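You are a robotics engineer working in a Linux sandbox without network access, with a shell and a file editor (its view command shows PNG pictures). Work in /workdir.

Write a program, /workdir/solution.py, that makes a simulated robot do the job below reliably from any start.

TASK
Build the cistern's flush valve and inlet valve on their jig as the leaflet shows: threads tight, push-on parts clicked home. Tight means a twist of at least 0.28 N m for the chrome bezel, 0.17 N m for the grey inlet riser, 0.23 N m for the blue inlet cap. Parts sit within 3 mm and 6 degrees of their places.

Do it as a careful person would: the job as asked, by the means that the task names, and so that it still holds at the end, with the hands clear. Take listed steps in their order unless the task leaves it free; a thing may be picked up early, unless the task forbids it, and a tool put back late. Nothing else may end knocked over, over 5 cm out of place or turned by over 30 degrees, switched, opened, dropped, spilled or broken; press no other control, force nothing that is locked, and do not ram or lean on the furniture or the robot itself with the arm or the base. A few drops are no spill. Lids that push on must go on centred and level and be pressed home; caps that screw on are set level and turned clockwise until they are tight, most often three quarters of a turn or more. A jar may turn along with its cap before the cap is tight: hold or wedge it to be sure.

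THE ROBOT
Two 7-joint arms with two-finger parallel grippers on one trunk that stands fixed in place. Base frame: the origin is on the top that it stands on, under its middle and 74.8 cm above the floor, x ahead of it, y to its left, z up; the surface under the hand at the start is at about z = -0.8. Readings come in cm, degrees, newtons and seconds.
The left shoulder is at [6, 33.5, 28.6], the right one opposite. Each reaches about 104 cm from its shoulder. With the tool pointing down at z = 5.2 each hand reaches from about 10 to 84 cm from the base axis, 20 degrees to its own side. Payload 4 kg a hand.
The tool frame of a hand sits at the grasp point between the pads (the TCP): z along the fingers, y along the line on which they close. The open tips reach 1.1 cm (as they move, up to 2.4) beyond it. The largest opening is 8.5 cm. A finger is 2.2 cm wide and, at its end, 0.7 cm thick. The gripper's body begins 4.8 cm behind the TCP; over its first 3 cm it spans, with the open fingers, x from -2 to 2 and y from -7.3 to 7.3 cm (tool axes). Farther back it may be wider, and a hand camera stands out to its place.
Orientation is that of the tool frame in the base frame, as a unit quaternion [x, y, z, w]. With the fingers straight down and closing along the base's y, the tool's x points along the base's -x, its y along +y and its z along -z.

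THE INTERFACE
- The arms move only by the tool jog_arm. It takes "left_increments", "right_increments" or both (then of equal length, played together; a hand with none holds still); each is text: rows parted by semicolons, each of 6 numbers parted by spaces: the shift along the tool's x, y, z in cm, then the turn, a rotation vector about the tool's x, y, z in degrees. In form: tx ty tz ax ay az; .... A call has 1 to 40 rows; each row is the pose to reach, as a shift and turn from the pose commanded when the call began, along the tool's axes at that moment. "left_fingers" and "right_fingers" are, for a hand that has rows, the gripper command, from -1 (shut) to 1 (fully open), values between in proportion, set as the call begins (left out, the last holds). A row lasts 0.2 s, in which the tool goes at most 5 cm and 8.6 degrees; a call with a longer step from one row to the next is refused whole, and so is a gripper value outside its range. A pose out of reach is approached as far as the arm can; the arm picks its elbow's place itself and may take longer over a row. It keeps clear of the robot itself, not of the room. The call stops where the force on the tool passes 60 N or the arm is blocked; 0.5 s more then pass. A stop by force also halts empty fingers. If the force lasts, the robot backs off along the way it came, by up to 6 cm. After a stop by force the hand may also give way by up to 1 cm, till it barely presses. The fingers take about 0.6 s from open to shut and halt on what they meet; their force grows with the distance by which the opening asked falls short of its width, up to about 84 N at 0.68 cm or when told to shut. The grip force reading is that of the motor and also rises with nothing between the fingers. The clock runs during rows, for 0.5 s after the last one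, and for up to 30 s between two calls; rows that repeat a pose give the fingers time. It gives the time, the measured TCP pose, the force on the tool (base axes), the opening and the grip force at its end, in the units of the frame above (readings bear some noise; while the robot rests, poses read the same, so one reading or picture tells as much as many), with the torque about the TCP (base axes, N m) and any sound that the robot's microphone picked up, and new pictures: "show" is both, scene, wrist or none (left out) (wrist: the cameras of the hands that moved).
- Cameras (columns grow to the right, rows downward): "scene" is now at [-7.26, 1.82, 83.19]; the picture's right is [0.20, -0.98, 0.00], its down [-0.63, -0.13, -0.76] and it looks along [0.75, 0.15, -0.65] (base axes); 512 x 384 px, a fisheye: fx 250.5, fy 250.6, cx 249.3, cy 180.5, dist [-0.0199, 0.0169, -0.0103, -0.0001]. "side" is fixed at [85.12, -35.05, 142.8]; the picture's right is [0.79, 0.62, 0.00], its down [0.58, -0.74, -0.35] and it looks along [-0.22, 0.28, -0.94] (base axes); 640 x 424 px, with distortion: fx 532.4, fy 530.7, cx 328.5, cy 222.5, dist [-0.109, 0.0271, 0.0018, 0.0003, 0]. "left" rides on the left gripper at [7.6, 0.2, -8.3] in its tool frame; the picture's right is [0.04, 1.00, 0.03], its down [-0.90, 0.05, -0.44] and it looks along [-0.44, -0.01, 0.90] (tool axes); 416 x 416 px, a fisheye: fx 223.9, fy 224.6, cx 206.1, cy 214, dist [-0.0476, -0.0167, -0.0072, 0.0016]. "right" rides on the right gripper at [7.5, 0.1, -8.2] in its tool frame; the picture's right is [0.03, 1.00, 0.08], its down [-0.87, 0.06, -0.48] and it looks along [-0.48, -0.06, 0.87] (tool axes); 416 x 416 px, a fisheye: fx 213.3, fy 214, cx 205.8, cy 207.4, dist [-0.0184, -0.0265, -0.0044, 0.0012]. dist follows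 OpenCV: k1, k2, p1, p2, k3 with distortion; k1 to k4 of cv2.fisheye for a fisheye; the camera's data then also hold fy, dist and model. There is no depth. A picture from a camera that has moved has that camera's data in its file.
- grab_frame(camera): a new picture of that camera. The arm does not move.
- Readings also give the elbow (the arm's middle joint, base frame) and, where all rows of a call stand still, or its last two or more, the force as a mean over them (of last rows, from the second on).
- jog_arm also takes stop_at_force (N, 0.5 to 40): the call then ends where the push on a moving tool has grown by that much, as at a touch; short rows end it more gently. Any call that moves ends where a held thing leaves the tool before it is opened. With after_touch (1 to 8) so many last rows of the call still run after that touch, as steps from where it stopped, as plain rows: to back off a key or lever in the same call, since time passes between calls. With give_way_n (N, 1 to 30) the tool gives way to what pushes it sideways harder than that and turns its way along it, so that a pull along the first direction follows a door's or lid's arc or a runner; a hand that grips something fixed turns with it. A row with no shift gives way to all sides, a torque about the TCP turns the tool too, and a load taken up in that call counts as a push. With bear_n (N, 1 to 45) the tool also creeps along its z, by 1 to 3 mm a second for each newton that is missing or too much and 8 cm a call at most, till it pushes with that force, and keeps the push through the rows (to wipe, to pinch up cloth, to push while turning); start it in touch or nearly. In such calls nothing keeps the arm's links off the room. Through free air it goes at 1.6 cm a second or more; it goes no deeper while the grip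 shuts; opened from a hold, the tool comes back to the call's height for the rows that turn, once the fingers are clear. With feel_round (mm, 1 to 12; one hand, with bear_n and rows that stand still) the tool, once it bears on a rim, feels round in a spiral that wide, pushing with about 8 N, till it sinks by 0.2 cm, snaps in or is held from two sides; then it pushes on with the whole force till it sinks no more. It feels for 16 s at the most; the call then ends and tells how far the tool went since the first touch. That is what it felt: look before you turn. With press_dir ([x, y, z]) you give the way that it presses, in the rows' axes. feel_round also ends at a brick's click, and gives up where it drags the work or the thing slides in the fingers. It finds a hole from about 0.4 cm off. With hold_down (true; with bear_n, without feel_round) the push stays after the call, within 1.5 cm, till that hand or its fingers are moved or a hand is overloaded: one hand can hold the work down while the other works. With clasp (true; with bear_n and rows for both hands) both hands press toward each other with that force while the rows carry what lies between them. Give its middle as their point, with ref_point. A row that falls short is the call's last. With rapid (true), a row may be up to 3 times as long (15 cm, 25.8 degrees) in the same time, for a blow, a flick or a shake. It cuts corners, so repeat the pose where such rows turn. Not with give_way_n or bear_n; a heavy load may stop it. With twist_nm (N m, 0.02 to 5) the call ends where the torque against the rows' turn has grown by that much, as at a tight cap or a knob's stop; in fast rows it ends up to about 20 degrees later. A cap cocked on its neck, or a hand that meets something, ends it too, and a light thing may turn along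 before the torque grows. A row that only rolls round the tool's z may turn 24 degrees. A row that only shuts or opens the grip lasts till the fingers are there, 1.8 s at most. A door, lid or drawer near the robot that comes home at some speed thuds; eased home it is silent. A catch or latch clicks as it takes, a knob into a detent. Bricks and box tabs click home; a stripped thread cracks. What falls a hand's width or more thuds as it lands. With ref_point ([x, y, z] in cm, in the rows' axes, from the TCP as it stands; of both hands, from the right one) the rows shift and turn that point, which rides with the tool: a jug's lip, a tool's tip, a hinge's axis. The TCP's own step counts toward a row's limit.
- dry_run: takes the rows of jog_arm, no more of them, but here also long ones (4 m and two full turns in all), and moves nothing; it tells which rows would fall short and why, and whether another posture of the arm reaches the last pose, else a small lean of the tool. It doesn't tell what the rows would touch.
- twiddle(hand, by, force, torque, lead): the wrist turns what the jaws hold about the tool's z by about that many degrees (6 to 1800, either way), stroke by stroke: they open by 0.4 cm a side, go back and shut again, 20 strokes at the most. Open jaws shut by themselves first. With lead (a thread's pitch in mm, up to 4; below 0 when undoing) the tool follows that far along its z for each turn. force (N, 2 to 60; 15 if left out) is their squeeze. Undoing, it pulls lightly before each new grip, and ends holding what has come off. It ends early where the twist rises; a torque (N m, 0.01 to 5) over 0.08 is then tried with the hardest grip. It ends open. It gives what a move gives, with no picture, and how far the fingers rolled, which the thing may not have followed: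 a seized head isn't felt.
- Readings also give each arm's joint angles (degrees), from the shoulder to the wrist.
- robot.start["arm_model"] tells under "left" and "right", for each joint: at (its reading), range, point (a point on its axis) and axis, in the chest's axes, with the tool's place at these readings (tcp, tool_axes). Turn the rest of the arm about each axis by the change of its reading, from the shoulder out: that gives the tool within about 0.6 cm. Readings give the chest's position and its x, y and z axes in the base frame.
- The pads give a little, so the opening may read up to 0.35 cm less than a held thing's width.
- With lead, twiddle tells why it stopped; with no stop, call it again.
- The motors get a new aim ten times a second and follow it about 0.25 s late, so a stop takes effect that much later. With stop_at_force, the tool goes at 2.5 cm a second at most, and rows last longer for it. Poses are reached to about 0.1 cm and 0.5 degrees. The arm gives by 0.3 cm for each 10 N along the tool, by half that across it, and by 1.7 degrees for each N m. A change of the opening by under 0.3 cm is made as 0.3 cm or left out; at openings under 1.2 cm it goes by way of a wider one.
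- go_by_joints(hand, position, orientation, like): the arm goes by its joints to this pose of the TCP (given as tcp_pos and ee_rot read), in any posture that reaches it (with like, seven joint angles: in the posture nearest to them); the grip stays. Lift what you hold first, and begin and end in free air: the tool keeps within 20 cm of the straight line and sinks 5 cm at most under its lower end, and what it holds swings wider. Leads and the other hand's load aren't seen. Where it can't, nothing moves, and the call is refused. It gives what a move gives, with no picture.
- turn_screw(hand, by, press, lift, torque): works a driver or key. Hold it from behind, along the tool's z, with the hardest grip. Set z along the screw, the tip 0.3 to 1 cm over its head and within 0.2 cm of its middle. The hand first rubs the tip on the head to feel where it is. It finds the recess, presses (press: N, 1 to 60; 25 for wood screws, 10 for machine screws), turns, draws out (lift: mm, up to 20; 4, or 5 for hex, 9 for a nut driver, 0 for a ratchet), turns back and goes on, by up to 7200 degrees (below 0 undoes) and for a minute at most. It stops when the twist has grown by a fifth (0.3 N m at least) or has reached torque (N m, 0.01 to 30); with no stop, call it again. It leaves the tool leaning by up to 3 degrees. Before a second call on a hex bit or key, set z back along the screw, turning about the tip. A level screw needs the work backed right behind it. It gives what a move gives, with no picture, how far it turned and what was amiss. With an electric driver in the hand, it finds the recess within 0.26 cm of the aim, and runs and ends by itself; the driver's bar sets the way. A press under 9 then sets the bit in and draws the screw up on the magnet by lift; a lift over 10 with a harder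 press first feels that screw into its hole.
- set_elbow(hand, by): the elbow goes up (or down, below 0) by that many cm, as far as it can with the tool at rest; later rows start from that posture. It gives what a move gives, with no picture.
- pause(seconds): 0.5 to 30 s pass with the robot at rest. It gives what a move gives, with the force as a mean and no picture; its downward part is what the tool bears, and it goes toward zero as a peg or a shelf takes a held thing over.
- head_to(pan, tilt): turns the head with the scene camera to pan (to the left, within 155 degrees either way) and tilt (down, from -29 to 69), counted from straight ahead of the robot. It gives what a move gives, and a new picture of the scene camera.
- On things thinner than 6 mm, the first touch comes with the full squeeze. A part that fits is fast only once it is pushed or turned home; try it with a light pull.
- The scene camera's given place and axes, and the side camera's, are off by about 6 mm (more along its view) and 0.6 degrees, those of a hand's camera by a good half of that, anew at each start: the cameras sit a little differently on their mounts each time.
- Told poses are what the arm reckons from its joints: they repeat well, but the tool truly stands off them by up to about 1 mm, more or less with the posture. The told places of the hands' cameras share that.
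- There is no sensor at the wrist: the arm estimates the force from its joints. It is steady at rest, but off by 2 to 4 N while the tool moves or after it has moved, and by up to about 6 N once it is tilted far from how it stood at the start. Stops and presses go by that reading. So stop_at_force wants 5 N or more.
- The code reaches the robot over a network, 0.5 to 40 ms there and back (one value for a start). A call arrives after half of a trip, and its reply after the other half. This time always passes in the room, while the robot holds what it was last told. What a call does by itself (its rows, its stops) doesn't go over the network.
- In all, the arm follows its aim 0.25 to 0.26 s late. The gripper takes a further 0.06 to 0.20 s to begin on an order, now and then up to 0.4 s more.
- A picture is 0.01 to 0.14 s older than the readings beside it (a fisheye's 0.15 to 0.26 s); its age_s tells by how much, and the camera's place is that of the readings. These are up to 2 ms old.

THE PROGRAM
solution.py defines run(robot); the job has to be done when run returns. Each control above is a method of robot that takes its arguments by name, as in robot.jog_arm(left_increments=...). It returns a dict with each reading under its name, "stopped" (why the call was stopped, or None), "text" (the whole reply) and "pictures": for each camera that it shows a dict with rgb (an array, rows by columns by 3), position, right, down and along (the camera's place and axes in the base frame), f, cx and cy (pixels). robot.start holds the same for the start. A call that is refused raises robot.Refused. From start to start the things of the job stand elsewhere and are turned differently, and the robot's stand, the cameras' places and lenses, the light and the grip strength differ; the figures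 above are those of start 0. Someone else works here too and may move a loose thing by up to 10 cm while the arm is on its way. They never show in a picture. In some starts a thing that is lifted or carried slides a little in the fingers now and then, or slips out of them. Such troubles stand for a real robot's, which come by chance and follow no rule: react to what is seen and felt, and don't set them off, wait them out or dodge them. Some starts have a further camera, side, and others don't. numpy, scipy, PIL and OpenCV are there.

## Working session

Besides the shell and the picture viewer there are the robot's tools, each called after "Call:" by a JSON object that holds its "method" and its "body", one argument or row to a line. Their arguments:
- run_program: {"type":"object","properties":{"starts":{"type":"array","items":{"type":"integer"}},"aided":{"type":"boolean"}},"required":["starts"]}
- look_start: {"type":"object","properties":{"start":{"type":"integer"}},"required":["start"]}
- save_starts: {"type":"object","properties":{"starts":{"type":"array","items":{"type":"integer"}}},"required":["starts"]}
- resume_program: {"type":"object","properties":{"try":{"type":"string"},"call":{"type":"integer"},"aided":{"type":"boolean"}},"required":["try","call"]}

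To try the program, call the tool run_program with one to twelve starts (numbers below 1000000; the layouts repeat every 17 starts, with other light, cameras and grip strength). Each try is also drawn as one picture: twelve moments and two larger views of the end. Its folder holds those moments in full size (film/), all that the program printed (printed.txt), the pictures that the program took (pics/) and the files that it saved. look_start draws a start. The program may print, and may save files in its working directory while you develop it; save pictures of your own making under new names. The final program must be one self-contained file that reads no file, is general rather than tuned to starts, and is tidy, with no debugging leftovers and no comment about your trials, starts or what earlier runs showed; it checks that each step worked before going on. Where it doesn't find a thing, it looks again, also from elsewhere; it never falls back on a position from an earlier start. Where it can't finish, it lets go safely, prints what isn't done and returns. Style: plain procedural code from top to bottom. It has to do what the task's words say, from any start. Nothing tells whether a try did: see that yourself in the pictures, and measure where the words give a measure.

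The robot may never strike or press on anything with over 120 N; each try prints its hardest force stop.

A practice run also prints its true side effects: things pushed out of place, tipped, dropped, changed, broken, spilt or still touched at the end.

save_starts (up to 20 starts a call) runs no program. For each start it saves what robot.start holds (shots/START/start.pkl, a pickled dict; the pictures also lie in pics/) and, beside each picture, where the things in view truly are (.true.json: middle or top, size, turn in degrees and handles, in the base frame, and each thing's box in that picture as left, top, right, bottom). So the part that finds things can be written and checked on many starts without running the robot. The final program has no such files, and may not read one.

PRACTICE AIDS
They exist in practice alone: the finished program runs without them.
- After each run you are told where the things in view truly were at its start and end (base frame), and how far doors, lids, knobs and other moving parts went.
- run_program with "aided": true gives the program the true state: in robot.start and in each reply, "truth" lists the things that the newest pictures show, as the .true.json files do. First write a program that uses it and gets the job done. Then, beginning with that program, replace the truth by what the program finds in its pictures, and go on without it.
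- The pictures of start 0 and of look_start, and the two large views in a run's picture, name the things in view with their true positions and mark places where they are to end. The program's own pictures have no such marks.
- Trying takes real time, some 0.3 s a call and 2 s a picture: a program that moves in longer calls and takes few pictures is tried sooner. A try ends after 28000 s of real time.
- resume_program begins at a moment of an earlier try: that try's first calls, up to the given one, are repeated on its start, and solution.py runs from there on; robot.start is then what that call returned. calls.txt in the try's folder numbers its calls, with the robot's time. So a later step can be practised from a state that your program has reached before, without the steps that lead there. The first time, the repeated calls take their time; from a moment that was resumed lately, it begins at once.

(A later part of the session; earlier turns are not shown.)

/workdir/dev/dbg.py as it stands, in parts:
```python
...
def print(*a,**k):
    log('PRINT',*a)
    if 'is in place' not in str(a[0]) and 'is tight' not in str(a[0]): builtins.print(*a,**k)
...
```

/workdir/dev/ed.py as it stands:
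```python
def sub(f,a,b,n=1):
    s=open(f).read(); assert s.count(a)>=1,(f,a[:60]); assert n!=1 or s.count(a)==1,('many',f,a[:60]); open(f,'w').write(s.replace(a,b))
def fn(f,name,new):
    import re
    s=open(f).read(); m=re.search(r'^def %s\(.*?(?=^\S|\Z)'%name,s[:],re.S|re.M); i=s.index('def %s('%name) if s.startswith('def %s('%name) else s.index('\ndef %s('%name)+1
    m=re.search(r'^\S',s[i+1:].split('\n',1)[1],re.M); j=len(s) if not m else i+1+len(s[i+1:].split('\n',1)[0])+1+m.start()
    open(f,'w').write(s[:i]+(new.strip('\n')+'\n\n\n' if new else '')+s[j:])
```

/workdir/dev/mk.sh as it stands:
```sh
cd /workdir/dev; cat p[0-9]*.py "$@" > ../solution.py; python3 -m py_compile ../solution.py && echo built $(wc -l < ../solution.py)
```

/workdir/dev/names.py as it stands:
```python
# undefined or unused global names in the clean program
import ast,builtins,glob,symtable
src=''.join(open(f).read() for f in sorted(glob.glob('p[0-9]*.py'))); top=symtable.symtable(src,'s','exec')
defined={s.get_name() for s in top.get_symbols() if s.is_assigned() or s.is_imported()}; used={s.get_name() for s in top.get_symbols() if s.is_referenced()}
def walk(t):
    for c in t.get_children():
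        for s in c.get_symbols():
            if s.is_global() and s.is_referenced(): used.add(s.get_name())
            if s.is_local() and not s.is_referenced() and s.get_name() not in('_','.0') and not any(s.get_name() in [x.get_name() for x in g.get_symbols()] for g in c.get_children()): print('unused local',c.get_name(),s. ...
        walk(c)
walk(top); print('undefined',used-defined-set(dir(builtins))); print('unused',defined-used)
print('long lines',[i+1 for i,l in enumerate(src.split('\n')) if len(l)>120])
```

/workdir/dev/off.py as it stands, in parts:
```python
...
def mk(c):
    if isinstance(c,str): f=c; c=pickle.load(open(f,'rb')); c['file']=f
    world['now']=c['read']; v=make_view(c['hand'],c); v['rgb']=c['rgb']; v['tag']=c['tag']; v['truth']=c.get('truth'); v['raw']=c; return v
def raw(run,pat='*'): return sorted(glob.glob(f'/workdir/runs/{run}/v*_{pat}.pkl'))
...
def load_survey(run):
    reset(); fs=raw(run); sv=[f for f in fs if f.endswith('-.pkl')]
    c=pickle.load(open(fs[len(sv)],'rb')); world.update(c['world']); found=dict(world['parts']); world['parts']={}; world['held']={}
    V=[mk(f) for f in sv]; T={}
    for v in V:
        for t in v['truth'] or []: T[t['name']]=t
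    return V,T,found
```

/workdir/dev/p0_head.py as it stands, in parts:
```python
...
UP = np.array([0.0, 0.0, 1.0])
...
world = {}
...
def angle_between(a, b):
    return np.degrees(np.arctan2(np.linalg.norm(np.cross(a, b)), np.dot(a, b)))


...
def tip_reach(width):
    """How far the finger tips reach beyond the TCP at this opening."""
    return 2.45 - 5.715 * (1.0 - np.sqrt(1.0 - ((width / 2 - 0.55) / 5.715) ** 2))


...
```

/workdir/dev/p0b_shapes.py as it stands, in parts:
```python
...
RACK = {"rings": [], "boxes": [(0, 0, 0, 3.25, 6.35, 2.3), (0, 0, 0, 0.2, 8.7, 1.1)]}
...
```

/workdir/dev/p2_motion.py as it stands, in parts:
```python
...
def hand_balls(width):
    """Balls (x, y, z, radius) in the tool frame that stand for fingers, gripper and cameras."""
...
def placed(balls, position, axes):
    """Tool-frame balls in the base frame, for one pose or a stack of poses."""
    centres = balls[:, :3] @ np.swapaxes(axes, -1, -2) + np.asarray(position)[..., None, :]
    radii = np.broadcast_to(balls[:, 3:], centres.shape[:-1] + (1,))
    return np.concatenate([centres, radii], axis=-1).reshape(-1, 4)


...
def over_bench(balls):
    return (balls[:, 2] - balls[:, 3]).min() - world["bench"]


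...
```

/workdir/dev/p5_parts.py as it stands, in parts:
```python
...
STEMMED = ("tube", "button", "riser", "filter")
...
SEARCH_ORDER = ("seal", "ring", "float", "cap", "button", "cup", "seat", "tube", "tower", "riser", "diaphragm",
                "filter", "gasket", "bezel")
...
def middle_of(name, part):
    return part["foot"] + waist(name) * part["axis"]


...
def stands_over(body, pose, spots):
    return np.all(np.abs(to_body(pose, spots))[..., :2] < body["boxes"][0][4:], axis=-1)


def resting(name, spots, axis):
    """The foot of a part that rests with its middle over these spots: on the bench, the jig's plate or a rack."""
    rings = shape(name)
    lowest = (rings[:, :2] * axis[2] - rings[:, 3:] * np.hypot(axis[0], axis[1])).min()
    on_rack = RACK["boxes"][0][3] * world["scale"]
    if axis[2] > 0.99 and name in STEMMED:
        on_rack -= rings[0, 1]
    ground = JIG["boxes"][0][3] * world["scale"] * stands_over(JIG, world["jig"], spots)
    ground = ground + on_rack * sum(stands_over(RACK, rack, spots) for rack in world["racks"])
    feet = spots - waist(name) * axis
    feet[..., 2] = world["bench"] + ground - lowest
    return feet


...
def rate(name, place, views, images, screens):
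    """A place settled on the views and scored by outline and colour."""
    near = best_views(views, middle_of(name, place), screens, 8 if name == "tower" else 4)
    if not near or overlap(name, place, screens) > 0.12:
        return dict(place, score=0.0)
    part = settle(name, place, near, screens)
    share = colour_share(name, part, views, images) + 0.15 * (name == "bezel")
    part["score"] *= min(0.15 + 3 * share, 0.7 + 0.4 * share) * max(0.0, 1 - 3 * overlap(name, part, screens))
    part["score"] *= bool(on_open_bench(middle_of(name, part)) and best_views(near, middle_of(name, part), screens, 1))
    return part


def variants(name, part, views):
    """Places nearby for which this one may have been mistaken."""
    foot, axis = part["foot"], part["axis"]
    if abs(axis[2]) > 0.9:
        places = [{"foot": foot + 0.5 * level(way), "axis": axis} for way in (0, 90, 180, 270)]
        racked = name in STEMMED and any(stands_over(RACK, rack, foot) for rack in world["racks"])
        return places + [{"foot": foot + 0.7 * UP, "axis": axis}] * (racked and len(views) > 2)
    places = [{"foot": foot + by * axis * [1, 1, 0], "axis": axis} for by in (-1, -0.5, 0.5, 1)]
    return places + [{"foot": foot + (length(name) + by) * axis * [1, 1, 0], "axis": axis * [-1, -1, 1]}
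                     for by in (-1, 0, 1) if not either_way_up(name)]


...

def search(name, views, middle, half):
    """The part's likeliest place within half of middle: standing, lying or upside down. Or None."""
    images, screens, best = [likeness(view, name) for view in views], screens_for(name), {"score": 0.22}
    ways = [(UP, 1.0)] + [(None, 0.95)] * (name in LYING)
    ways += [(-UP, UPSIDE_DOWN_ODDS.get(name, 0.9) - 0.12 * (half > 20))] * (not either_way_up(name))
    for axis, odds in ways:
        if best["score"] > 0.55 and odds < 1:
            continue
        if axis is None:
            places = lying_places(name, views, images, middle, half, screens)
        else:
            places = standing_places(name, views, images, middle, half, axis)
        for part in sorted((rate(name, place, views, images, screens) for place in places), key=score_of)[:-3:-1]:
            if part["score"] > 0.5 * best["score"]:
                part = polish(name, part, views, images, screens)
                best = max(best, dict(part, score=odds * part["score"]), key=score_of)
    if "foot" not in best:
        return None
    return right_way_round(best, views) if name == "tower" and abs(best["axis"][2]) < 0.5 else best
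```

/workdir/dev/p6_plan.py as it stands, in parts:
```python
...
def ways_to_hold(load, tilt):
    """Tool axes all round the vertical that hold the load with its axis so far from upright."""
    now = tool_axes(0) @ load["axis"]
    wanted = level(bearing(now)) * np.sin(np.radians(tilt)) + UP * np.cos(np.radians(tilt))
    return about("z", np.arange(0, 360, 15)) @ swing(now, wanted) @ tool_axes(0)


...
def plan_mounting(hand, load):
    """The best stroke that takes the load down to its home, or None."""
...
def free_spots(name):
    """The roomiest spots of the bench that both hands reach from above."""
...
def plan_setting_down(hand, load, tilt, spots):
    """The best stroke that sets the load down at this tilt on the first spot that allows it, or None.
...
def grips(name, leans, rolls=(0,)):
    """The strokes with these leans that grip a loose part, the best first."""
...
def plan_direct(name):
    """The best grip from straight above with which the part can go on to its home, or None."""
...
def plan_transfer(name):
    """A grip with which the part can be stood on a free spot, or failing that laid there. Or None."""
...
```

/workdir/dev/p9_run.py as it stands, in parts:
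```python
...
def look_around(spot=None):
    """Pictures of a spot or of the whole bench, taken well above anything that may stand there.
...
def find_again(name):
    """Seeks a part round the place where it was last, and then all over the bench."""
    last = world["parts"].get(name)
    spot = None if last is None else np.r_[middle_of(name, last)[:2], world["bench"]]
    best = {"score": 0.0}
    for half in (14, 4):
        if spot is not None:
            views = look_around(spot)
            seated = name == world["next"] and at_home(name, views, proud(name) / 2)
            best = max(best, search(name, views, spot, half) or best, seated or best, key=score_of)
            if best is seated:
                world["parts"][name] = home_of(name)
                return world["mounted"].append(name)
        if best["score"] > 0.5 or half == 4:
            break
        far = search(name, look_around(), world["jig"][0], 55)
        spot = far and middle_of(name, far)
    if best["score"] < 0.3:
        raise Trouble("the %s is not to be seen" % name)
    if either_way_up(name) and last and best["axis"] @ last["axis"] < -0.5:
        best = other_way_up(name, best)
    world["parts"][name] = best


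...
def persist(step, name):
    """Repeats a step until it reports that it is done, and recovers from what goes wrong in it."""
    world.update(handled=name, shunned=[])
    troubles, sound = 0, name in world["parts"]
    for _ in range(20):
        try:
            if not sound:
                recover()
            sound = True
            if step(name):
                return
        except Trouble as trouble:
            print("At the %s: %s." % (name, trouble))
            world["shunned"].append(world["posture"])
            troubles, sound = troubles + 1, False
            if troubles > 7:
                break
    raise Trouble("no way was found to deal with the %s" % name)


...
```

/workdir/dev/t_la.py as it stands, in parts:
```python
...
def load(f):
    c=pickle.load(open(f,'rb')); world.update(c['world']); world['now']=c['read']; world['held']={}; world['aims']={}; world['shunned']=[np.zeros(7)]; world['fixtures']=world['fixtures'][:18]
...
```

View /tmp/t.png

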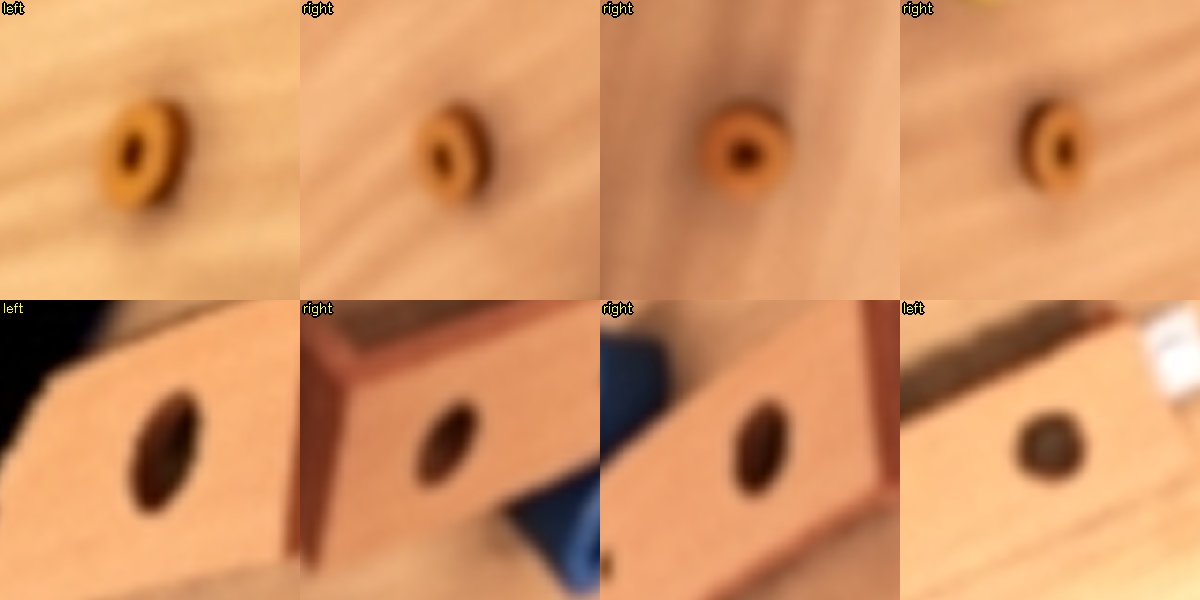

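```bash
cd /workdir/dev; export OMP_NUM_THREADS=1 OPENBLAS_NUM_THREADS=1; python3 - <<'E'
from ed import *
f='p5_parts.py'
sub(f,'''        for part in sorted((rate(name, place, views, images, screens) for place in places), key=score_of)[:-3:-1]:
            if part["score"] > 0.5 * best["score"]:
''','''        rated = sorted((rate(name, place, views, images, screens) for place in places), key=score_of, reverse=True)
        for rank, part in enumerate(rated[:5]):
            if rank < 2 and part["score"] > 0.5 * best["score"] or axis is UP and best["score"] < 0.5:
''')
sub(f,'''    part["score"] *= bool(on_open_bench''','''    if name == "diaphragm" and on_rack(part["foot"]):
        # The holes in the orange racks look much like it.
        part["score"] *= 0.65
    part["score"] *= bool(on_open_bench''')
sub(f,'''def resting(name, spots, axis):''','''def on_rack(spots):
    return sum(stands_over(RACK, rack, spots) for rack in world["racks"]) > 0


def resting(name, spots, axis):''')
sub(f,'''    on_rack = RACK["boxes"][0][3] * world["scale"]
    if axis[2] > 0.99 and name in STEMMED:
        on_rack -= rings[0, 1]
''','''    shelf = RACK["boxes"][0][3] * world["scale"]
    if axis[2] > 0.99 and name in STEMMED:
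        shelf -= rings[0, 1]
''')
sub(f,'''    ground = ground + on_rack * sum(stands_over(RACK, rack, spots) for rack in world["racks"])
''','''    ground = ground + shelf * on_rack(spots)
''')
sub(f,'''        racked = name in STEMMED and any(stands_over(RACK, rack, foot) for rack in world["racks"])
        return places + [{"foot": foot + 0.7 * UP, "axis": axis}] * (racked and len(views) > 2)
''','''        if name in STEMMED and on_rack(foot) and len(views) > 2:
            places.append({"foot": foot + 0.7 * UP, "axis": axis})
        return places
''')
E
sh mk.sh; python3 names.py | tail -3
cat > t_s2.py <<'E'
# new search against what the runs found and (where picked there) confirmed
exec(open('/workdir/dev/off.py').read())
runs=sys.argv[2:]
for i in runs[int(sys.argv[1])::2]:
    try: V,T,found=load_survey(i)
    except Exception as e: print(i,e); continue
    o=[]; t=time.time()
    for n in SEARCH_ORDER:
        f=search(n,V,world['jig'][0],55); old=found.get(n)
        if f: world['parts'][n]=f
        same=f and old and np.linalg.norm(f['foot']-old['foot'])<.4
        if not same or f['score']<.42: o.append('%s%s %d'%('' if same else '***',n[:4],f['score']*100 if f else 0)+('' if same else ' (was %s %s now %s)'%(old and round(old['score'],2),old and old['foot'],f and f['foot'])))
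    print(i[-4:],' '.join(o),'%.0fs'%(time.time()-t),flush=True)
E
R=$(cd ../runs; ls -d 040_* 044_* 053_* 056_*); (timeout 570 python3 t_s2.py 0 $R > /tmp/s0.txt 2>&1 & timeout 570 python3 t_s2.py 1 $R > /tmp/s1.txt 2>&1; wait); cat /tmp/s0.txt /tmp/s1.txt | sort | tr '\n' '|'
```

```text
built 2179
undefined set()
unused {'run'}
long lines []
1003  60s|1004 ***tube 56 (was 0.56 [21.88 10.7  -0.47] now [21.93 10.61 -1.17]) 66s|1005  53s|1006  59s|1007 ***beze 53 (was 0.53 [ 88.47 -20.97  -0.35] now [ 67.33 -42.95   2.07]) 43s|1008  59s|1009 beze 41 74s|1010  55s|1011  45s|1012  46s|1013 filt 37 55s|1014  55s|1015  50s|1016 filt 34 63s|1017  66s|1018 butt 36 38s|1019  53s|1020  48s|1021  46s|1022  36s|
```

```bash
cd /workdir/dev; export OMP_NUM_THREADS=1 OPENBLAS_NUM_THREADS=1; head -8 off.py; ls -d ../runs/*1007; cat > t_s3.py <<'E'
exec(open('/workdir/dev/off.py').read())
for run in sys.argv[1:]:
  V,T,found=load_survey(run); n='bezel'
  world['parts']={k:p for k,p in found.items() if k!=n}
  print(run,'run',found[n]); print('new',search(n,V,world['jig'][0],55))
  g=dict(globals()); exec(open('/workdir/dev/bak55/p5_parts.py').read(),g); print('old',g['search'](n,V,world['jig'][0],55))
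E
(python3 t_s3.py 040_start1007 > /tmp/s0.txt 2>&1 & timeout 500 python3 t_s2.py 0 056_start1045 x 056_start1044 x 056_start1049 > /tmp/s1.txt 2>&1; wait); cat /tmp/s0.txt /tmp/s1.txt
```

```text
# offline helpers
import sys,types,time,os; sys.path.insert(0,'/workdir/dev')
import vt, pickle, glob, json
from vt import tile, gam, truth0
for _f in sorted(glob.glob('/workdir/dev/p[0-9]*.py')): exec(compile(open(_f).read(),_f,'exec'))
np.set_printoptions(precision=2,suppress=True,linewidth=170)
FULL={'gasket':'black base gasket','seat':'grey valve seat','seal':'red flush seal','tube':'white overflow tube','float':'blue float','tower':'white valve tower','bezel':'chrome bezel','ring':'teal ring button','button':'green centre button','riser':'grey inlet riser','cup':'black float cup','filter':'yellow inlet filter','diaphragm':'orange diaphragm','cap':'blue inlet cap'}
SC=np.array([1.005,0.966,1.03,1.026,1.03,1.012,1.035,0.986,0.987,0.984,0.965,1.035,0.973,0.979,1.017,1.021,0.992])/1.0355
../runs/040_start1007
../runs/041_start1007
../runs/042_start1007
../runs/043_start1007
040_start1007 run {'foot': array([ 88.47, -20.97,  -0.35]), 'axis': array([0., 0., 1.]), 'score': np.float64(0.5284655533628547)}
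new {'foot': array([ 67.33, -42.95,   2.07]), 'axis': array([-0.96,  0.21,  0.17]), 'score': np.float64(0.537836560145937)}
old {'foot': array([ 67.33, -42.95,   2.07]), 'axis': array([-0.96,  0.21,  0.17]), 'score': np.float64(0.537836560145937)}
1045 tube 35 ***diap 61 (was 0.39 [35.96 11.87  2.6 ] now [81.28 -7.86 -0.5 ]) 59s
1044  39s
1049  35s
```

```bash
cd /workdir/dev; export OMP_NUM_THREADS=1 OPENBLAS_NUM_THREADS=1; python3 - <<'E'
from ed import *
f='p5_parts.py'
sub(f,'''def search(name, views, middle, half):
    """The part's likeliest place within half of middle: standing, lying or upside down. Or None."""''','''def search(name, views, middle, half, but=None):
    """The part's likeliest place within half of middle, but for one spot: standing, lying or upside down. Or None."""''')
sub(f,'''        rated = sorted(''','''        places = [place for place in places if but is None or np.linalg.norm(middle_of(name, place) - but) > 3]
        rated = sorted(''')
f='p9_run.py'
sub(f,'''    """Seeks a part round the place where it was last, and then all over the bench."""''','''    """Seeks a part round the place where it was last, and then all over the bench.

    The wide search never proposes one spot twice in a row, for something there may only look like the part.
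    """''')
sub(f,'''        if best["score"] > 0.5 or half == 4:
            break
        far = search(name, look_around(), world["jig"][0], 55)
        spot = far and middle_of(name, far)
''','''        if best["score"] > 0.5 + 0.02 * len(world["shunned"]) or half == 4:
            break
        far = search(name, look_around(), world["jig"][0], 55, but=world["proposed"])
        spot = world["proposed"] = far and middle_of(name, far)
''')
sub(f,'world.update(handled=name, shunned=[])','world.update(handled=name, shunned=[], proposed=None)')
E
sh mk.sh; python3 names.py | tail -3; sh mk.sh dbg.py
```

```text
built 2183
undefined set()
unused {'run'}
long lines []
built 2241
```

Call:
{"method": "run_program", "body": {
  "starts": [1051,1052,1053,1054,1055,1056,1057,1058,1059,1060,1061,1062]
}}

```text
start 1051: the program ran to its end; ended at 1664 s after 1185 calls; force stops 0; side effects: none; picture: runs/060_start1051/film.png
truly, at the start (base frame, cm): black base gasket middle [34.3, -23.6, -0.4]; red flush seal middle [43.2, 2.9, -0.4]; white overflow tube middle [18.8, -6.7, 4.4], turned 127.0 degrees; blue float middle [10.4, -4.7, 1.0], turned 142.0 degrees; green centre button middle [37.3, -0.9, 1.7], turned -136.0 degrees; black float cup middle [45.6, -16.8, 1.2], turned -84.0 degrees; yellow inlet filter middle [55.0, -26.8, 0.9], turned -84.0 degrees; orange diaphragm middle [53.1, -19.3, -0.3], turned 73.0 degrees; grey valve seat middle [38.9, -15.1, 1.4], turned 115.0 degrees; white valve tower middle [19.5, 19.3, 2.1], turned -179.0 degrees; chrome bezel middle [17.9, 0.5, 0.3], turned -16.0 degrees; teal ring button middle [60.2, -15.9, 0.0], turned -101.0 degrees; grey inlet riser middle [72.4, -4.0, 7.7], turned -14.0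 degrees; blue inlet cap middle [67.8, -17.0, 0.9], turned -9.0 degrees; leaflet middle [62.6, 17.8, 11.6], turned -18.0 degrees
truly, at the end (base frame, cm): black base gasket middle [44.2, -7.6, 3.0]; red flush seal middle [44.2, -7.6, 4.7]; white overflow tube middle [44.3, -7.5, 8.6], turned 150.0 degrees; blue float middle [44.2, -7.5, 7.2], turned -152.0 degrees; green centre button middle [44.3, -7.5, 16.1], turned 163.0 degrees; black float cup middle [53.2, -9.8, 9.5], turned -29.0 degrees; yellow inlet filter middle [53.2, -9.9, 14.0], turned -80.0 degrees; orange diaphragm middle [53.2, -9.9, 15.5], turned 35.0 degrees; grey valve seat middle [44.2, -7.6, 2.7], turned 70.0 degrees; white valve tower middle [44.2, -7.5, 10.0], turned -150.0 degrees; chrome bezel middle [44.2, -7.5, 15.6], turned -150.0 degrees; teal ring button middle [44.2, -7.5, 16.8], turned -31.0 degrees; grey inlet riser middle [53.2, -9.9, 7.7], turned 17.0 degrees; blue inlet cap middle [53.2, -9.9, 14.8], turned -142.0 degrees

start 1052: the program ran to its end; ended at 2066 s after 1371 calls; force stops 0; side effects: none; picture: runs/060_start1052/film.png
truly, at the start (base frame, cm): black base gasket middle [68.0, 9.5, -0.1]; red flush seal middle [29.8, 6.9, -0.1]; white overflow tube middle [61.4, -2.0, 4.6], turned -5.0 degrees; blue float middle [32.7, -16.0, 1.3], turned -7.0 degrees; green centre button middle [65.5, 8.9, 2.7], turned 129.0 degrees; black float cup middle [50.1, 4.4, 1.5], turned -84.0 degrees; yellow inlet filter middle [36.4, -1.5, 1.9], turned 162.0 degrees; orange diaphragm middle [64.1, -7.6, -0.1], turned 95.0 degrees; grey valve seat middle [35.3, 12.5, 1.7], turned -119.0 degrees; white valve tower middle [85.4, 6.2, 2.4], turned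 75.0 degrees; chrome bezel middle [51.3, -13.0, 0.6], turned -88.0 degrees; teal ring button middle [16.1, 3.7, 0.2], turned -108.0 degrees; grey inlet riser middle [20.7, -14.6, 8.0], turned 178.0 degrees; blue inlet cap middle [14.4, -24.2, 1.1], turned -25.0 degrees; leaflet middle [43.4, -31.3, 12.1], turned 180.0 degrees
truly, at the end (base frame, cm): black base gasket middle [47.4, -4.8, 3.3]; red flush seal middle [47.4, -4.9, 4.9]; white overflow tube middle [47.5, -4.9, 8.9], turned -5.0 degrees; blue float middle [47.5, -4.9, 7.5], turned 15.0 degrees; green centre button middle [47.5, -4.9, 16.4], turned 108.0 degrees; black float cup middle [38.0, -4.6, 9.8], turned -158.0 degrees; yellow inlet filter middle [38.1, -4.6, 14.4], turned 176.0 degrees; orange diaphragm middle [38.2, -4.6, 15.8], turned 55.0 degrees; grey valve seat middle [47.4, -4.9, 3.0], turned -139.0 degrees; white valve tower middle [47.5, -4.9, 10.3], turned 55.0 degrees; chrome bezel middle [47.5, -4.9, 15.9], turned -20.0 degrees; teal ring button middle [47.5, -4.9, 17.2], turned -148.0 degrees; grey inlet riser middle [38.1, -4.6, 8.0], turned 56.0 degrees; blue inlet cap middle [38.1, -4.6, 15.1], turned 26.0 degrees
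At the filter: the filter slipped out of the fingers.
At the filter: the fingers do not hold the filter.
At the cap: the cap is not where it was.

start 1053: the program ran to its end; ended at 255 s after 107 calls; force stops 0; side effects: none; picture: runs/060_start1053/film.png
truly, at the start (base frame, cm): black base gasket middle [10.0, -4.0, -0.2]; red flush seal middle [17.0, -13.5, -0.2]; white overflow tube middle [12.2, 17.5, 4.4], turned -32.0 degrees; blue float middle [24.3, -18.0, 1.1], turned -13.0 degrees; green centre button middle [10.8, 6.1, 1.8], turned 0.0 degrees; black float cup middle [-1.1, 17.4, 1.3], turned 90.0 degrees; yellow inlet filter middle [34.9, -25.7, 1.0], turned 53.0 degrees; orange diaphragm middle [39.2, -26.9, -0.2], turned -28.0 degrees; grey valve seat middle [51.8, -5.9, 1.5], turned 55.0 degrees; white valve tower middle [20.5, 1.9, 2.2], turned 49.0 degrees; chrome bezel middle [33.2, 5.6, 0.4], turned -72.0 degrees; teal ring button middle [42.3, -1.7, 0.1], turned -56.0 degrees; grey inlet riser middle [60.7, -16.2, 7.6], turned -38.0 degrees; blue inlet cap middle [31.5, -33.8, 1.0], turned 31.0 degrees; leaflet middle [64.7, 6.3, 11.9], turned -38.0 degrees
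truly, at the end (base frame, cm): black base gasket middle [9.4, -3.9, -0.2]; red flush seal middle [17.0, -13.5, -0.2]; white overflow tube middle [12.2, 17.5, 4.4], turned -32.0 degrees; blue float middle [24.3, -18.0, 1.1], turned -13.0 degrees; green centre button middle [10.8, 6.1, 1.8], turned 0.0 degrees; black float cup middle [-1.1, 17.4, 1.3], turned 90.0 degrees; yellow inlet filter middle [34.9, -25.7, 1.0], turned 53.0 degrees; orange diaphragm middle [39.2, -26.9, -0.2], turned -28.0 degrees; grey valve seat middle [51.8, -5.9, 1.5], turned 55.0 degrees; white valve tower middle [20.5, 1.9, 2.2], turned 49.0 degrees; chrome bezel middle [33.2, 5.6, 0.4], turned -72.0 degrees; teal ring button middle [42.3, -1.7, 0.1], turned -56.0 degrees; grey inlet riser middle [60.7, -16.2, 7.6], turned -38.0 degrees; blue inlet cap middle [31.5, -33.8, 1.0], turned 31.0 degrees
At the gasket: there is no place for the gasket.
At the gasket: there is no place for the gasket.
At the gasket: there is no place for the gasket.
At the gasket: there is no place for the gasket.
At the gasket: there is no place for the gasket.
At the gasket: there is no place for the gasket.
At the gasket: there is no place for the gasket.
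At the gasket: there is no place for the gasket.
Stopped: no way was found to deal with the gasket. Not done: gasket, seat, seal, tube, float, tower, bezel, ring, button, riser, cup, filter, diaphragm, cap.

start 1054: the program ran to its end; ended at 1821 s after 1267 calls; force stops 0; side effects: none; picture: runs/060_start1054/film.png
truly, at the start (base frame, cm): black base gasket middle [36.0, -11.6, -0.5]; red flush seal middle [46.4, 11.6, -0.5]; white overflow tube middle [37.0, 3.8, 4.2], turned -126.0 degrees; blue float middle [20.7, -8.1, 0.9], turned 81.0 degrees; green centre button middle [64.5, 12.4, 0.1], turned 77.0 degrees; black float cup middle [69.4, 12.6, 1.1], turned -51.0 degrees; yellow inlet filter middle [62.4, -7.1, 0.8], turned 159.0 degrees; orange diaphragm middle [76.2, -6.3, -0.4], turned 134.0 degrees; grey valve seat middle [47.5, -6.6, 1.3], turned -80.0 degrees; white valve tower middle [15.6, 8.8, 2.0], turned 21.0 degrees; chrome bezel middle [96.5, 20.6, 0.2], turned 35.0 degrees; teal ring button middle [52.8, -14.4, -0.1], turned -126.0 degrees; grey inlet riser middle [79.1, 17.9, 7.5], turned 4.0 degrees; blue inlet cap middle [77.9, 4.1, 0.8], turned 86.0 degrees; leaflet middle [59.6, 33.1, 12.4], turned 10.0 degrees
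truly, at the end (base frame, cm): black base gasket middle [53.4, 5.6, 2.8]; red flush seal middle [53.5, 5.6, 4.5]; white overflow tube middle [53.4, 5.6, 8.4], turned -114.0 degrees; blue float middle [53.5, 5.6, 7.0], turned 136.0 degrees; green centre button middle [53.5, 5.6, 15.8], turned 84.0 degrees; black float cup middle [62.7, 6.3, 9.3], turned -101.0 degrees; yellow inlet filter middle [62.6, 6.2, 13.8], turned 168.0 degrees; orange diaphragm middle [62.6, 6.2, 15.2], turned -8.0 degrees; grey valve seat middle [53.5, 5.6, 2.6], turned -70.0 degrees; white valve tower middle [53.5, 5.6, 9.8], turned 97.0 degrees; chrome bezel middle [53.5, 5.6, 15.3], turned 58.0 degrees; teal ring button middle [53.5, 5.6, 16.6], turned -131.0 degrees; grey inlet riser middle [62.7, 6.2, 7.5], turned -139.0 degrees; blue inlet cap middle [62.7, 6.2, 14.5], turned 10.0 degrees
At the tower: the tower slipped out of the fingers.

start 1055: the program ran to its end; ended at 2284 s after 1478 calls; force stops 0; side effects: none; picture: runs/060_start1055/film.png
truly, at the start (base frame, cm): black base gasket middle [38.3, -13.7, -0.4]; red flush seal middle [16.2, 26.5, -0.4]; white overflow tube middle [21.9, 10.9, 4.1], turned -35.0 degrees; blue float middle [30.4, 25.8, 0.9], turned -93.0 degrees; green centre button middle [43.8, 1.0, 1.5], turned 151.0 degrees; black float cup middle [17.2, -6.6, 1.1], turned 90.0 degrees; yellow inlet filter middle [26.2, -32.0, 0.7], turned 76.0 degrees; orange diaphragm middle [25.0, -20.6, -0.4], turned 47.0 degrees; grey valve seat middle [45.3, 28.1, 1.3], turned -49.0 degrees; white valve tower middle [28.5, 41.2, 1.9], turned -47.0 degrees; chrome bezel middle [45.4, 39.2, 0.2], turned 86.0 degrees; teal ring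 button middle [32.1, -22.1, -0.1], turned 90.0 degrees; grey inlet riser middle [42.4, -27.4, 7.2], turned -86.0 degrees; blue inlet cap middle [13.8, -18.6, 0.7], turned 144.0 degrees; leaflet middle [60.0, -12.4, 12.9], turned -90.0 degrees
truly, at the end (base frame, cm): black base gasket middle [30.2, -1.6, 2.7]; red flush seal middle [30.4, -1.8, 4.4]; white overflow tube middle [30.3, -1.8, 8.1], turned -35.0 degrees; blue float middle [30.3, -1.8, 6.8], turned -127.0 degrees; green centre button middle [30.3, -1.8, 15.2], turned 148.0 degrees; black float cup middle [30.9, -10.6, 8.9], turned 60.0 degrees; yellow inlet filter middle [30.8, -10.6, 13.3], turned 85.0 degrees; orange diaphragm middle [30.8, -10.5, 14.7], turned 54.0 degrees; grey valve seat middle [30.3, -1.7, 2.5], turned -124.0 degrees; white valve tower middle [30.3, -1.8, 9.4], turned -120.0 degrees; chrome bezel middle [30.3, -1.8, 14.7], turned 171.0 degrees; teal ring button middle [30.3, -1.8, 15.9], turned 90.0 degrees; grey inlet riser middle [30.8, -10.6, 7.2], turned 153.0 degrees; blue inlet cap middle [30.8, -10.6, 14.0], turned -121.0 degrees
At the seal: it lay askew and is checked again.
At the float: the float is not where it was.
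At the tower: the tower slipped out of the fingers.
At the tower: the tower lies otherwise than it seemed.
At the tower: the tower slipped out of the fingers.
At the tower: the tower lies otherwise than it seemed.
At the riser: the riser slipped out of the fingers.

start 1056: the program ran to its end; ended at 1781 s after 1255 calls; force stops 0; side effects: none; picture: runs/060_start1056/film.png
truly, at the start (base frame, cm): black base gasket middle [56.8, 12.3, -0.2]; red flush seal middle [72.2, 18.2, -0.2]; white overflow tube middle [40.6, -8.2, 4.6], turned -113.0 degrees; blue float middle [76.2, -16.0, 1.2], turned 132.0 degrees; green centre button middle [45.6, 0.4, 2.7], turned -165.0 degrees; black float cup middle [57.4, -11.6, 1.4], turned -170.0 degrees; yellow inlet filter middle [35.8, 3.3, 1.0], turned -97.0 degrees; orange diaphragm middle [30.3, -3.1, -0.1], turned 90.0 degrees; grey valve seat middle [45.8, 13.9, 1.6], turned 9.0 degrees; white valve tower middle [73.0, 27.0, 2.3], turned 148.0 degrees; chrome bezel middle [85.0, -3.2, 0.5], turned -59.0 degrees; teal ring button middle [34.4, 22.4, 0.2], turned -13.0 degrees; grey inlet riser middle [27.4, -13.5, 7.9], turned -176.0 degrees; blue inlet cap middle [18.1, 20.4, 1.0], turned -69.0 degrees; leaflet middle [42.8, -30.9, 12.7], turned -176.0 degrees
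truly, at the end (base frame, cm): black base gasket middle [53.2, -1.3, 3.2]; red flush seal middle [53.1, -1.3, 4.9]; white overflow tube middle [53.1, -1.2, 8.9], turned -89.0 degrees; blue float middle [53.1, -1.2, 7.5], turned -72.0 degrees; green centre button middle [53.1, -1.2, 16.4], turned -148.0 degrees; black float cup middle [43.7, -1.9, 9.7], turned -95.0 degrees; yellow inlet filter middle [43.8, -1.9, 14.4], turned -159.0 degrees; orange diaphragm middle [43.8, -1.9, 15.8], turned 24.0 degrees; grey valve seat middle [53.1, -1.3, 2.9], turned -27.0 degrees; white valve tower middle [53.1, -1.3, 10.2], turned -18.0 degrees; chrome bezel middle [53.1, -1.3, 15.9], turned -150.0 degrees; teal ring button middle [53.1, -1.3, 17.2], turned -29.0 degrees; grey inlet riser middle [43.7, -1.9, 8.0], turned -172.0 degrees; blue inlet cap middle [43.7, -1.9, 15.1], turned -7.0 degrees
At the float: the float is not where it was.

start 1057: the program ran to its end; ended at 2017 s after 1372 calls; force stops 0; side effects: none; picture: runs/060_start1057/film.png
truly, at the start (base frame, cm): black base gasket middle [17.8, -11.6, 0.1]; red flush seal middle [45.9, -4.0, 0.1]; white overflow tube middle [25.3, -14.3, 4.8], turned -117.0 degrees; blue float middle [58.7, 18.3, 1.5], turned 134.0 degrees; green centre button middle [30.0, -9.7, 2.9], turned 168.0 degrees; black float cup middle [23.6, 31.7, 1.7], turned -77.0 degrees; yellow inlet filter middle [53.5, -32.0, 1.3], turned -53.0 degrees; orange diaphragm middle [23.0, -16.4, 0.1], turned 75.0 degrees; grey valve seat middle [20.0, -1.5, 1.9], turned -162.0 degrees; white valve tower middle [42.9, 37.1, 2.6], turned -46.0 degrees; chrome bezel middle [25.2, 4.9, 0.8], turned -18.0 degrees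; teal ring button middle [13.2, 8.8, 0.4], turned 30.0 degrees; grey inlet riser middle [44.3, -29.3, 8.2], turned -90.0 degrees; blue inlet cap middle [47.1, -45.8, 1.3], turned 73.0 degrees; leaflet middle [59.7, -7.6, 12.2], turned -95.0 degrees
truly, at the end (base frame, cm): black base gasket middle [33.8, -2.7, 3.4]; red flush seal middle [33.7, -2.7, 5.1]; white overflow tube middle [33.7, -2.7, 9.1], turned -7.0 degrees; blue float middle [33.7, -2.7, 7.7], turned 30.0 degrees; green centre button middle [33.7, -2.8, 16.6], turned 100.0 degrees; black float cup middle [33.8, -12.1, 10.0], turned 153.0 degrees; yellow inlet filter middle [33.8, -12.2, 14.6], turned -155.0 degrees; orange diaphragm middle [33.8, -12.3, 16.1], turned 32.0 degrees; grey valve seat middle [33.7, -2.8, 3.2], turned -126.0 degrees; white valve tower middle [33.7, -2.8, 10.5], turned -21.0 degrees; chrome bezel middle [33.7, -2.8, 16.1], turned -103.0 degrees; teal ring button middle [33.7, -2.8, 17.4], turned -3.0 degrees; grey inlet riser middle [33.8, -12.2, 8.2], turned 89.0 degrees; blue inlet cap middle [33.8, -12.2, 15.3], turned 29.0 degrees
At the tube: it does not sit as it should.
At the tube: the tube lies otherwise than it seemed.
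At the bezel: the fingers do not hold the bezel.

start 1058: the program ran to its end; ended at 1550 s after 1121 calls; force stops 0; side effects: none; picture: runs/060_start1058/film.png
truly, at the start (base frame, cm): black base gasket middle [41.1, -25.6, 0.1]; red flush seal middle [55.8, -18.9, 0.1]; white overflow tube middle [47.7, -24.5, 4.8], turned 7.0 degrees; blue float middle [66.6, 3.0, 1.5], turned -180.0 degrees; green centre button middle [58.4, -8.3, 2.2], turned -15.0 degrees; black float cup middle [23.8, -1.4, 1.7], turned -108.0 degrees; yellow inlet filter middle [30.4, -7.2, 1.3], turned -89.0 degrees; orange diaphragm middle [20.0, -28.6, 0.1], turned 151.0 degrees; grey valve seat middle [69.1, -11.4, 1.9], turned 135.0 degrees; white valve tower middle [48.0, -1.0, 2.6], turned 73.0 degrees; chrome bezel middle [88.3, -21.1, 0.8], turned 37.0 degrees; teal ring button middle [33.8, 3.2, 0.4], turned -177.0 degrees; grey inlet riser middle [19.0, -16.7, 8.2], turned 167.0 degrees; blue inlet cap middle [16.1, -5.4, 1.3], turned 72.0 degrees; leaflet middle [45.0, -41.4, 12.6], turned 168.0 degrees
truly, at the end (base frame, cm): black base gasket middle [47.1, -12.4, 3.5]; red flush seal middle [47.3, -12.2, 5.2]; white overflow tube middle [47.3, -12.2, 9.1], turned 27.0 degrees; blue float middle [47.3, -12.2, 7.7], turned -179.0 degrees; green centre button middle [47.3, -12.2, 16.7], turned -48.0 degrees; black float cup middle [37.9, -10.2, 10.0], turned -72.0 degrees; yellow inlet filter middle [38.0, -10.2, 14.6], turned -145.0 degrees; orange diaphragm middle [37.9, -10.1, 16.1], turned 114.0 degrees; grey valve seat middle [47.2, -12.3, 3.2], turned -170.0 degrees; white valve tower middle [47.3, -12.2, 10.5], turned 81.0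 degrees; chrome bezel middle [47.3, -12.2, 16.2], turned -47.0 degrees; teal ring button middle [47.3, -12.2, 17.5], turned 166.0 degrees; grey inlet riser middle [38.0, -10.2, 8.2], turned 75.0 degrees; blue inlet cap middle [38.0, -10.2, 15.4], turned -132.0 degrees

start 1059: the program ran to its end; ended at 1809 s after 1380 calls; force stops 0; side effects: none; picture: runs/060_start1059/film.png
truly, at the start (base frame, cm): black base gasket middle [66.5, 0.9, -0.1]; red flush seal middle [54.0, -24.7, -0.1]; white overflow tube middle [71.5, -18.0, 4.6], turned -35.0 degrees; blue float middle [84.0, -4.0, 1.2], turned -142.0 degrees; green centre button middle [34.0, -19.8, 1.9], turned 64.0 degrees; black float cup middle [18.6, -0.5, 1.4], turned 173.0 degrees; yellow inlet filter middle [19.8, 5.4, 1.1], turned 122.0 degrees; orange diaphragm middle [4.5, -9.6, -0.1], turned 178.0 degrees; grey valve seat middle [81.6, -14.4, 1.6], turned -111.0 degrees; white valve tower middle [55.1, 4.8, 2.3], turned 108.0 degrees; chrome bezel middle [62.1, -16.5, 0.6], turned -64.0 degrees; teal ring button middle [44.6, 2.2, 0.2], turned 173.0 degrees; grey inlet riser middle [21.5, -19.1, 7.9], turned 169.0 degrees; blue inlet cap middle [34.2, -0.6, 1.1], turned 37.0 degrees; leaflet middle [43.1, -39.6, 13.8], turned 174.0 degrees
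truly, at the end (base frame, cm): black base gasket middle [49.4, -13.6, 3.2]; red flush seal middle [49.4, -13.6, 4.9]; white overflow tube middle [49.5, -13.7, 8.8], turned -13.0 degrees; blue float middle [49.5, -13.6, 7.4], turned -72.0 degrees; green centre button middle [49.5, -13.6, 16.2], turned 72.0 degrees; black float cup middle [40.3, -11.9, 9.7], turned -132.0 degrees; yellow inlet filter middle [40.3, -11.9, 14.2], turned 66.0 degrees; orange diaphragm middle [40.4, -11.9, 15.7], turned -171.0 degrees; grey valve seat middle [49.4, -13.7, 2.9], turned -117.0 degrees; white valve tower middle [49.5, -13.6, 10.2], turned 142.0 degrees; chrome bezel middle [49.5, -13.6, 15.7], turned 155.0 degrees; teal ring button middle [49.5, -13.6, 17.0], turned 163.0 degrees; grey inlet riser middle [40.3, -11.9, 7.9], turned 139.0 degrees; blue inlet cap middle [40.3, -11.9, 14.9], turned 128.0 degrees
At the button: it does not go in.

start 1060: the program ran to its end; ended at 1912 s after 1335 calls; force stops 0; side effects: none; picture: runs/060_start1060/film.png
truly, at the start (base frame, cm): black base gasket middle [30.5, -24.6, 0.1]; red flush seal middle [48.7, -15.7, 0.1]; white overflow tube middle [39.6, 29.1, 4.9], turned 25.0 degrees; blue float middle [31.8, 36.6, 1.5], turned 28.0 degrees; green centre button middle [34.0, 21.2, 0.7], turned -85.0 degrees; black float cup middle [34.5, 3.6, 1.7], turned 63.0 degrees; yellow inlet filter middle [57.6, -39.3, 1.3], turned 114.0 degrees; orange diaphragm middle [16.3, 13.9, 0.1], turned 20.0 degrees; grey valve seat middle [25.3, -15.8, 1.9], turned -73.0 degrees; white valve tower middle [12.3, -7.7, 2.6], turned 125.0 degrees; chrome bezel middle [61.2, -29.2, 0.8], turned -149.0 degrees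; teal ring button middle [20.7, 23.8, 0.4], turned 45.0 degrees; grey inlet riser middle [52.6, -28.8, 8.3], turned -75.0 degrees; blue inlet cap middle [44.4, -33.6, 1.3], turned -70.0 degrees; leaflet middle [62.6, -1.8, 12.5], turned -67.0 degrees
truly, at the end (base frame, cm): black base gasket middle [35.7, -5.9, 3.5]; red flush seal middle [35.7, -5.9, 5.2]; white overflow tube middle [35.6, -5.9, 9.2], turned -24.0 degrees; blue float middle [35.7, -5.9, 7.8], turned -43.0 degrees; green centre button middle [35.7, -6.0, 16.8], turned 169.0 degrees; black float cup middle [38.1, -15.0, 10.1], turned -32.0 degrees; yellow inlet filter middle [38.1, -15.1, 14.7], turned -102.0 degrees; orange diaphragm middle [38.1, -15.1, 16.2], turned -3.0 degrees; grey valve seat middle [35.6, -5.9, 3.2], turned -64.0 degrees; white valve tower middle [35.7, -5.9, 10.6], turned -161.0 degrees; chrome bezel middle [35.7, -5.9, 16.3], turned 114.0 degrees; teal ring button middle [35.7, -5.9, 17.6], turned -171.0 degrees; grey inlet riser middle [38.1, -15.1, 8.3], turned 134.0 degrees; blue inlet cap middle [38.1, -15.1, 15.5], turned -138.0 degrees
At the tower: the tower slipped out of the fingers.
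At the ring: the ring slipped out of the fingers.
The ring does not click, so it is turned over.

start 1061: the program ran to its end; ended at 1689 s after 1205 calls; force stops 0; side effects: none; picture: runs/060_start1061/film.png
truly, at the start (base frame, cm): black base gasket middle [37.8, -21.1, 0.1]; red flush seal middle [58.4, 14.9, 0.1]; white overflow tube middle [23.6, -7.3, 4.7], turned -5.0 degrees; blue float middle [28.3, 28.3, 1.4], turned -5.0 degrees; green centre button middle [61.5, -0.2, 2.1], turned 109.0 degrees; black float cup middle [59.5, -10.0, 1.6], turned 84.0 degrees; yellow inlet filter middle [78.7, 25.9, 1.3], turned 1.0 degrees; orange diaphragm middle [82.4, -3.7, 0.1], turned 27.0 degrees; grey valve seat middle [42.6, 5.8, 1.8], turned 150.0 degrees; white valve tower middle [26.9, 6.5, 2.5], turned 168.0 degrees; chrome bezel middle [9.3, -11.0, 0.8], turned 171.0 degrees; teal ring button middle [72.5, -2.1, 0.4], turned -124.0 degrees; grey inlet riser middle [76.5, 19.9, 7.9], turned 5.0 degrees; blue inlet cap middle [88.2, 34.1, 1.3], turned -154.0 degrees; leaflet middle [53.7, 35.6, 12.5], turned 5.0 degrees
truly, at the end (base frame, cm): black base gasket middle [51.0, 7.3, 3.3]; red flush seal middle [51.1, 7.3, 5.0]; white overflow tube middle [51.1, 7.3, 8.8], turned 35.0 degrees; blue float middle [51.1, 7.4, 7.4], turned 33.0 degrees; green centre button middle [51.0, 7.3, 16.1], turned 164.0 degrees; black float cup middle [60.0, 8.1, 9.6], turned 94.0 degrees; yellow inlet filter middle [60.1, 8.1, 14.1], turned 111.0 degrees; orange diaphragm middle [60.0, 8.1, 15.5], turned -130.0 degrees; grey valve seat middle [51.0, 7.3, 3.1], turned -170.0 degrees; white valve tower middle [51.1, 7.3, 10.1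], turned 146.0 degrees; chrome bezel middle [51.1, 7.3, 15.6], turned 154.0 degrees; teal ring button middle [51.1, 7.3, 16.8], turned -50.0 degrees; grey inlet riser middle [60.0, 8.1, 7.9], turned 139.0 degrees; blue inlet cap middle [60.0, 8.1, 14.8], turned 150.0 degrees

start 1062: the program ran to its end; ended at 1755 s after 1265 calls; force stops 0; side effects: none; picture: runs/060_start1062/film.png
truly, at the start (base frame, cm): black base gasket middle [55.9, -11.6, -0.1]; red flush seal middle [43.3, -14.5, -0.1]; white overflow tube middle [14.5, -10.5, 4.5], turned 115.0 degrees; blue float middle [27.8, 16.9, 1.2], turned -158.0 degrees; green centre button middle [59.0, 9.8, 1.9], turned -89.0 degrees; black float cup middle [65.3, 14.0, 1.4], turned -139.0 degrees; yellow inlet filter middle [78.2, -3.3, 1.1], turned -149.0 degrees; orange diaphragm middle [81.2, -7.9, -0.1], turned -127.0 degrees; grey valve seat middle [62.9, -8.6, 1.6], turned -167.0 degrees; white valve tower middle [21.4, -14.1, 2.3], turned 163.0 degrees; chrome bezel middle [11.8, -3.0, 0.5], turned 50.0 degrees; teal ring button middle [73.0, -4.8, 0.2], turned -135.0 degrees; grey inlet riser middle [80.2, 11.4, 7.7], turned -1.0 degrees; blue inlet cap middle [70.4, 6.1, 1.1], turned 7.0 degrees; leaflet middle [57.5, 29.7, 13.7], turned 0.0 degrees
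truly, at the end (base frame, cm): black base gasket middle [53.7, 1.1, 3.1]; red flush seal middle [53.7, 1.1, 4.8]; white overflow tube middle [53.6, 1.1, 8.6], turned 101.0 degrees; blue float middle [53.5, 1.0, 7.2], turned 161.0 degrees; green centre button middle [53.7, 1.1, 15.9], turned -115.0 degrees; black float cup middle [62.8, 1.0, 9.4], turned -40.0 degrees; yellow inlet filter middle [62.7, 1.1, 13.9], turned -50.0 degrees; orange diaphragm middle [62.7, 1.1, 15.3], turned 152.0 degrees; grey valve seat middle [53.7, 1.1, 2.9], turned 142.0 degrees; white valve tower middle [53.7, 1.1, 9.9], turned 96.0 degrees; chrome bezel middle [53.7, 1.1, 15.4], turned -46.0 degrees; teal ring button middle [53.7, 1.1, 16.6], turned -95.0 degrees; grey inlet riser middle [62.7, 1.0, 7.7], turned -110.0 degrees; blue inlet cap middle [62.7, 1.0, 14.6], turned -147.0 degrees
At the bezel: it is not tight yet.
```

```bash
cd /workdir/dev; export OMP_NUM_THREADS=1 OPENBLAS_NUM_THREADS=1; ls ../runs/060_start1053/v*.pkl | tail -3; grep -A22 " sight gasket" ../runs/060_start1053/log.txt | cut -c1-130 | sed -n '1,2p;7,14p'; cat > t_g2.py <<'E'
exec(open('/workdir/dev/off.py').read())
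F=raw('060_start1053')
c=pickle.load(open(F[-2],'rb')); world.update(c['world']); v=mk(c)
print('direct',plan_direct('gasket')); g=plan_transfer('gasket'); print(g['hand'],g['load'],g['tilt'],g['score'],'lean',angle_between(g['axes'][:,2],-UP)); print(free_spots('gasket'))
print([(h['hand'],round(h['score'],2)) for h in grips('gasket',[0])][:5])
c=pickle.load(open(F[-1],'rb')); world.update(c['world']); v=mk(c); h=c['hand']; L=world['held'][h]; print(L); L['foot'][:2]=0; del world['parts']['gasket']
print('tip',tip_reach(L['width']),tip_reach(L['width']-1.7)); sp=free_spots('gasket')
ax=ways_to_hold(L,0)[0]; p=resting('gasket',sp[0],UP)-ax@L['foot']; print('over bench',over_bench(placed(np.vstack([hand_balls(L['width']),hand_balls(L['width']-1.7)]),p,ax)))
print(plan_setting_down(h,L,0,sp) is not None, 'mount',plan_mounting(h,L) is not None)
E
python3 t_g2.py
```

```text
../runs/060_start1053/v017_closeups-.pkl
../runs/060_start1053/v018_pick-gasket.pkl
../runs/060_start1053/v019_pick-gasket.pkl
 sight gasket [-0.01  0.13  0.09] [0. 0. 1.] score 0.86
   glide<pick<put_aside t229 l [10.01 -4.02  3.63]  F [ 2.5  1.1 -0.9] Tz0.16 w 1.36 0.1 e[-6  9  3]  
   pick<put_aside<build_in t234 l [10.14 -4.09  5.63]  F [ 2.5  0.3 -1.2] Tz0.04 w 3.08 0.0 e[7 2 3]  
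PRINT At the gasket: there is no place for the gasket.
   back_off<draw_back<free_ha t235 l [10.13 -4.06  5.59]  F [ 2.   0.2 -1.2] Tz0.02 w 3.08 0.0 e[ 6  5 -4]  
PRINT At the gasket: there is no place for the gasket.
   back_off<draw_back<free_ha t236 l [10.14 -4.07  5.59]  F [ 2.1  0.3 -1.4] Tz0.01 w 3.08 0.0 e[ 1 -1  0]  
PRINT At the gasket: there is no place for the gasket.
   back_off<draw_back<free_ha t238 l [10.13 -4.07  5.59]  F [ 2.1  0.3 -1.3] Tz0.01 w 3.08 0.0 e[-1  0  0]  
PRINT At the gasket: there is no place for the gasket.
direct None
left {'foot': array([ 0.46, -0.  ,  2.54]), 'axis': array([-0.26,  0.  , -0.97]), 'name': 'gasket', 'width': np.float64(3.0674044322320384)} 0 7.795726578809306 lean 15.000000000000002
[array([36.  , 20.  ,  0.28]), array([11.  , -7.  ,  0.28]), array([42.  ,  6.  ,  0.28]), array([16.  ,  9.  ,  0.28]), array([21.  , -8.  ,  0.28])]
[]
{'foot': array([0.48, 0.  , 2.55]), 'axis': array([-0.26, -0.  , -0.97]), 'name': 'gasket', 'width': np.float64(3.0674044322320384)}
tip 2.3647029184503543 2.448435806710851
over bench -0.11160157379722013
False mount True
```

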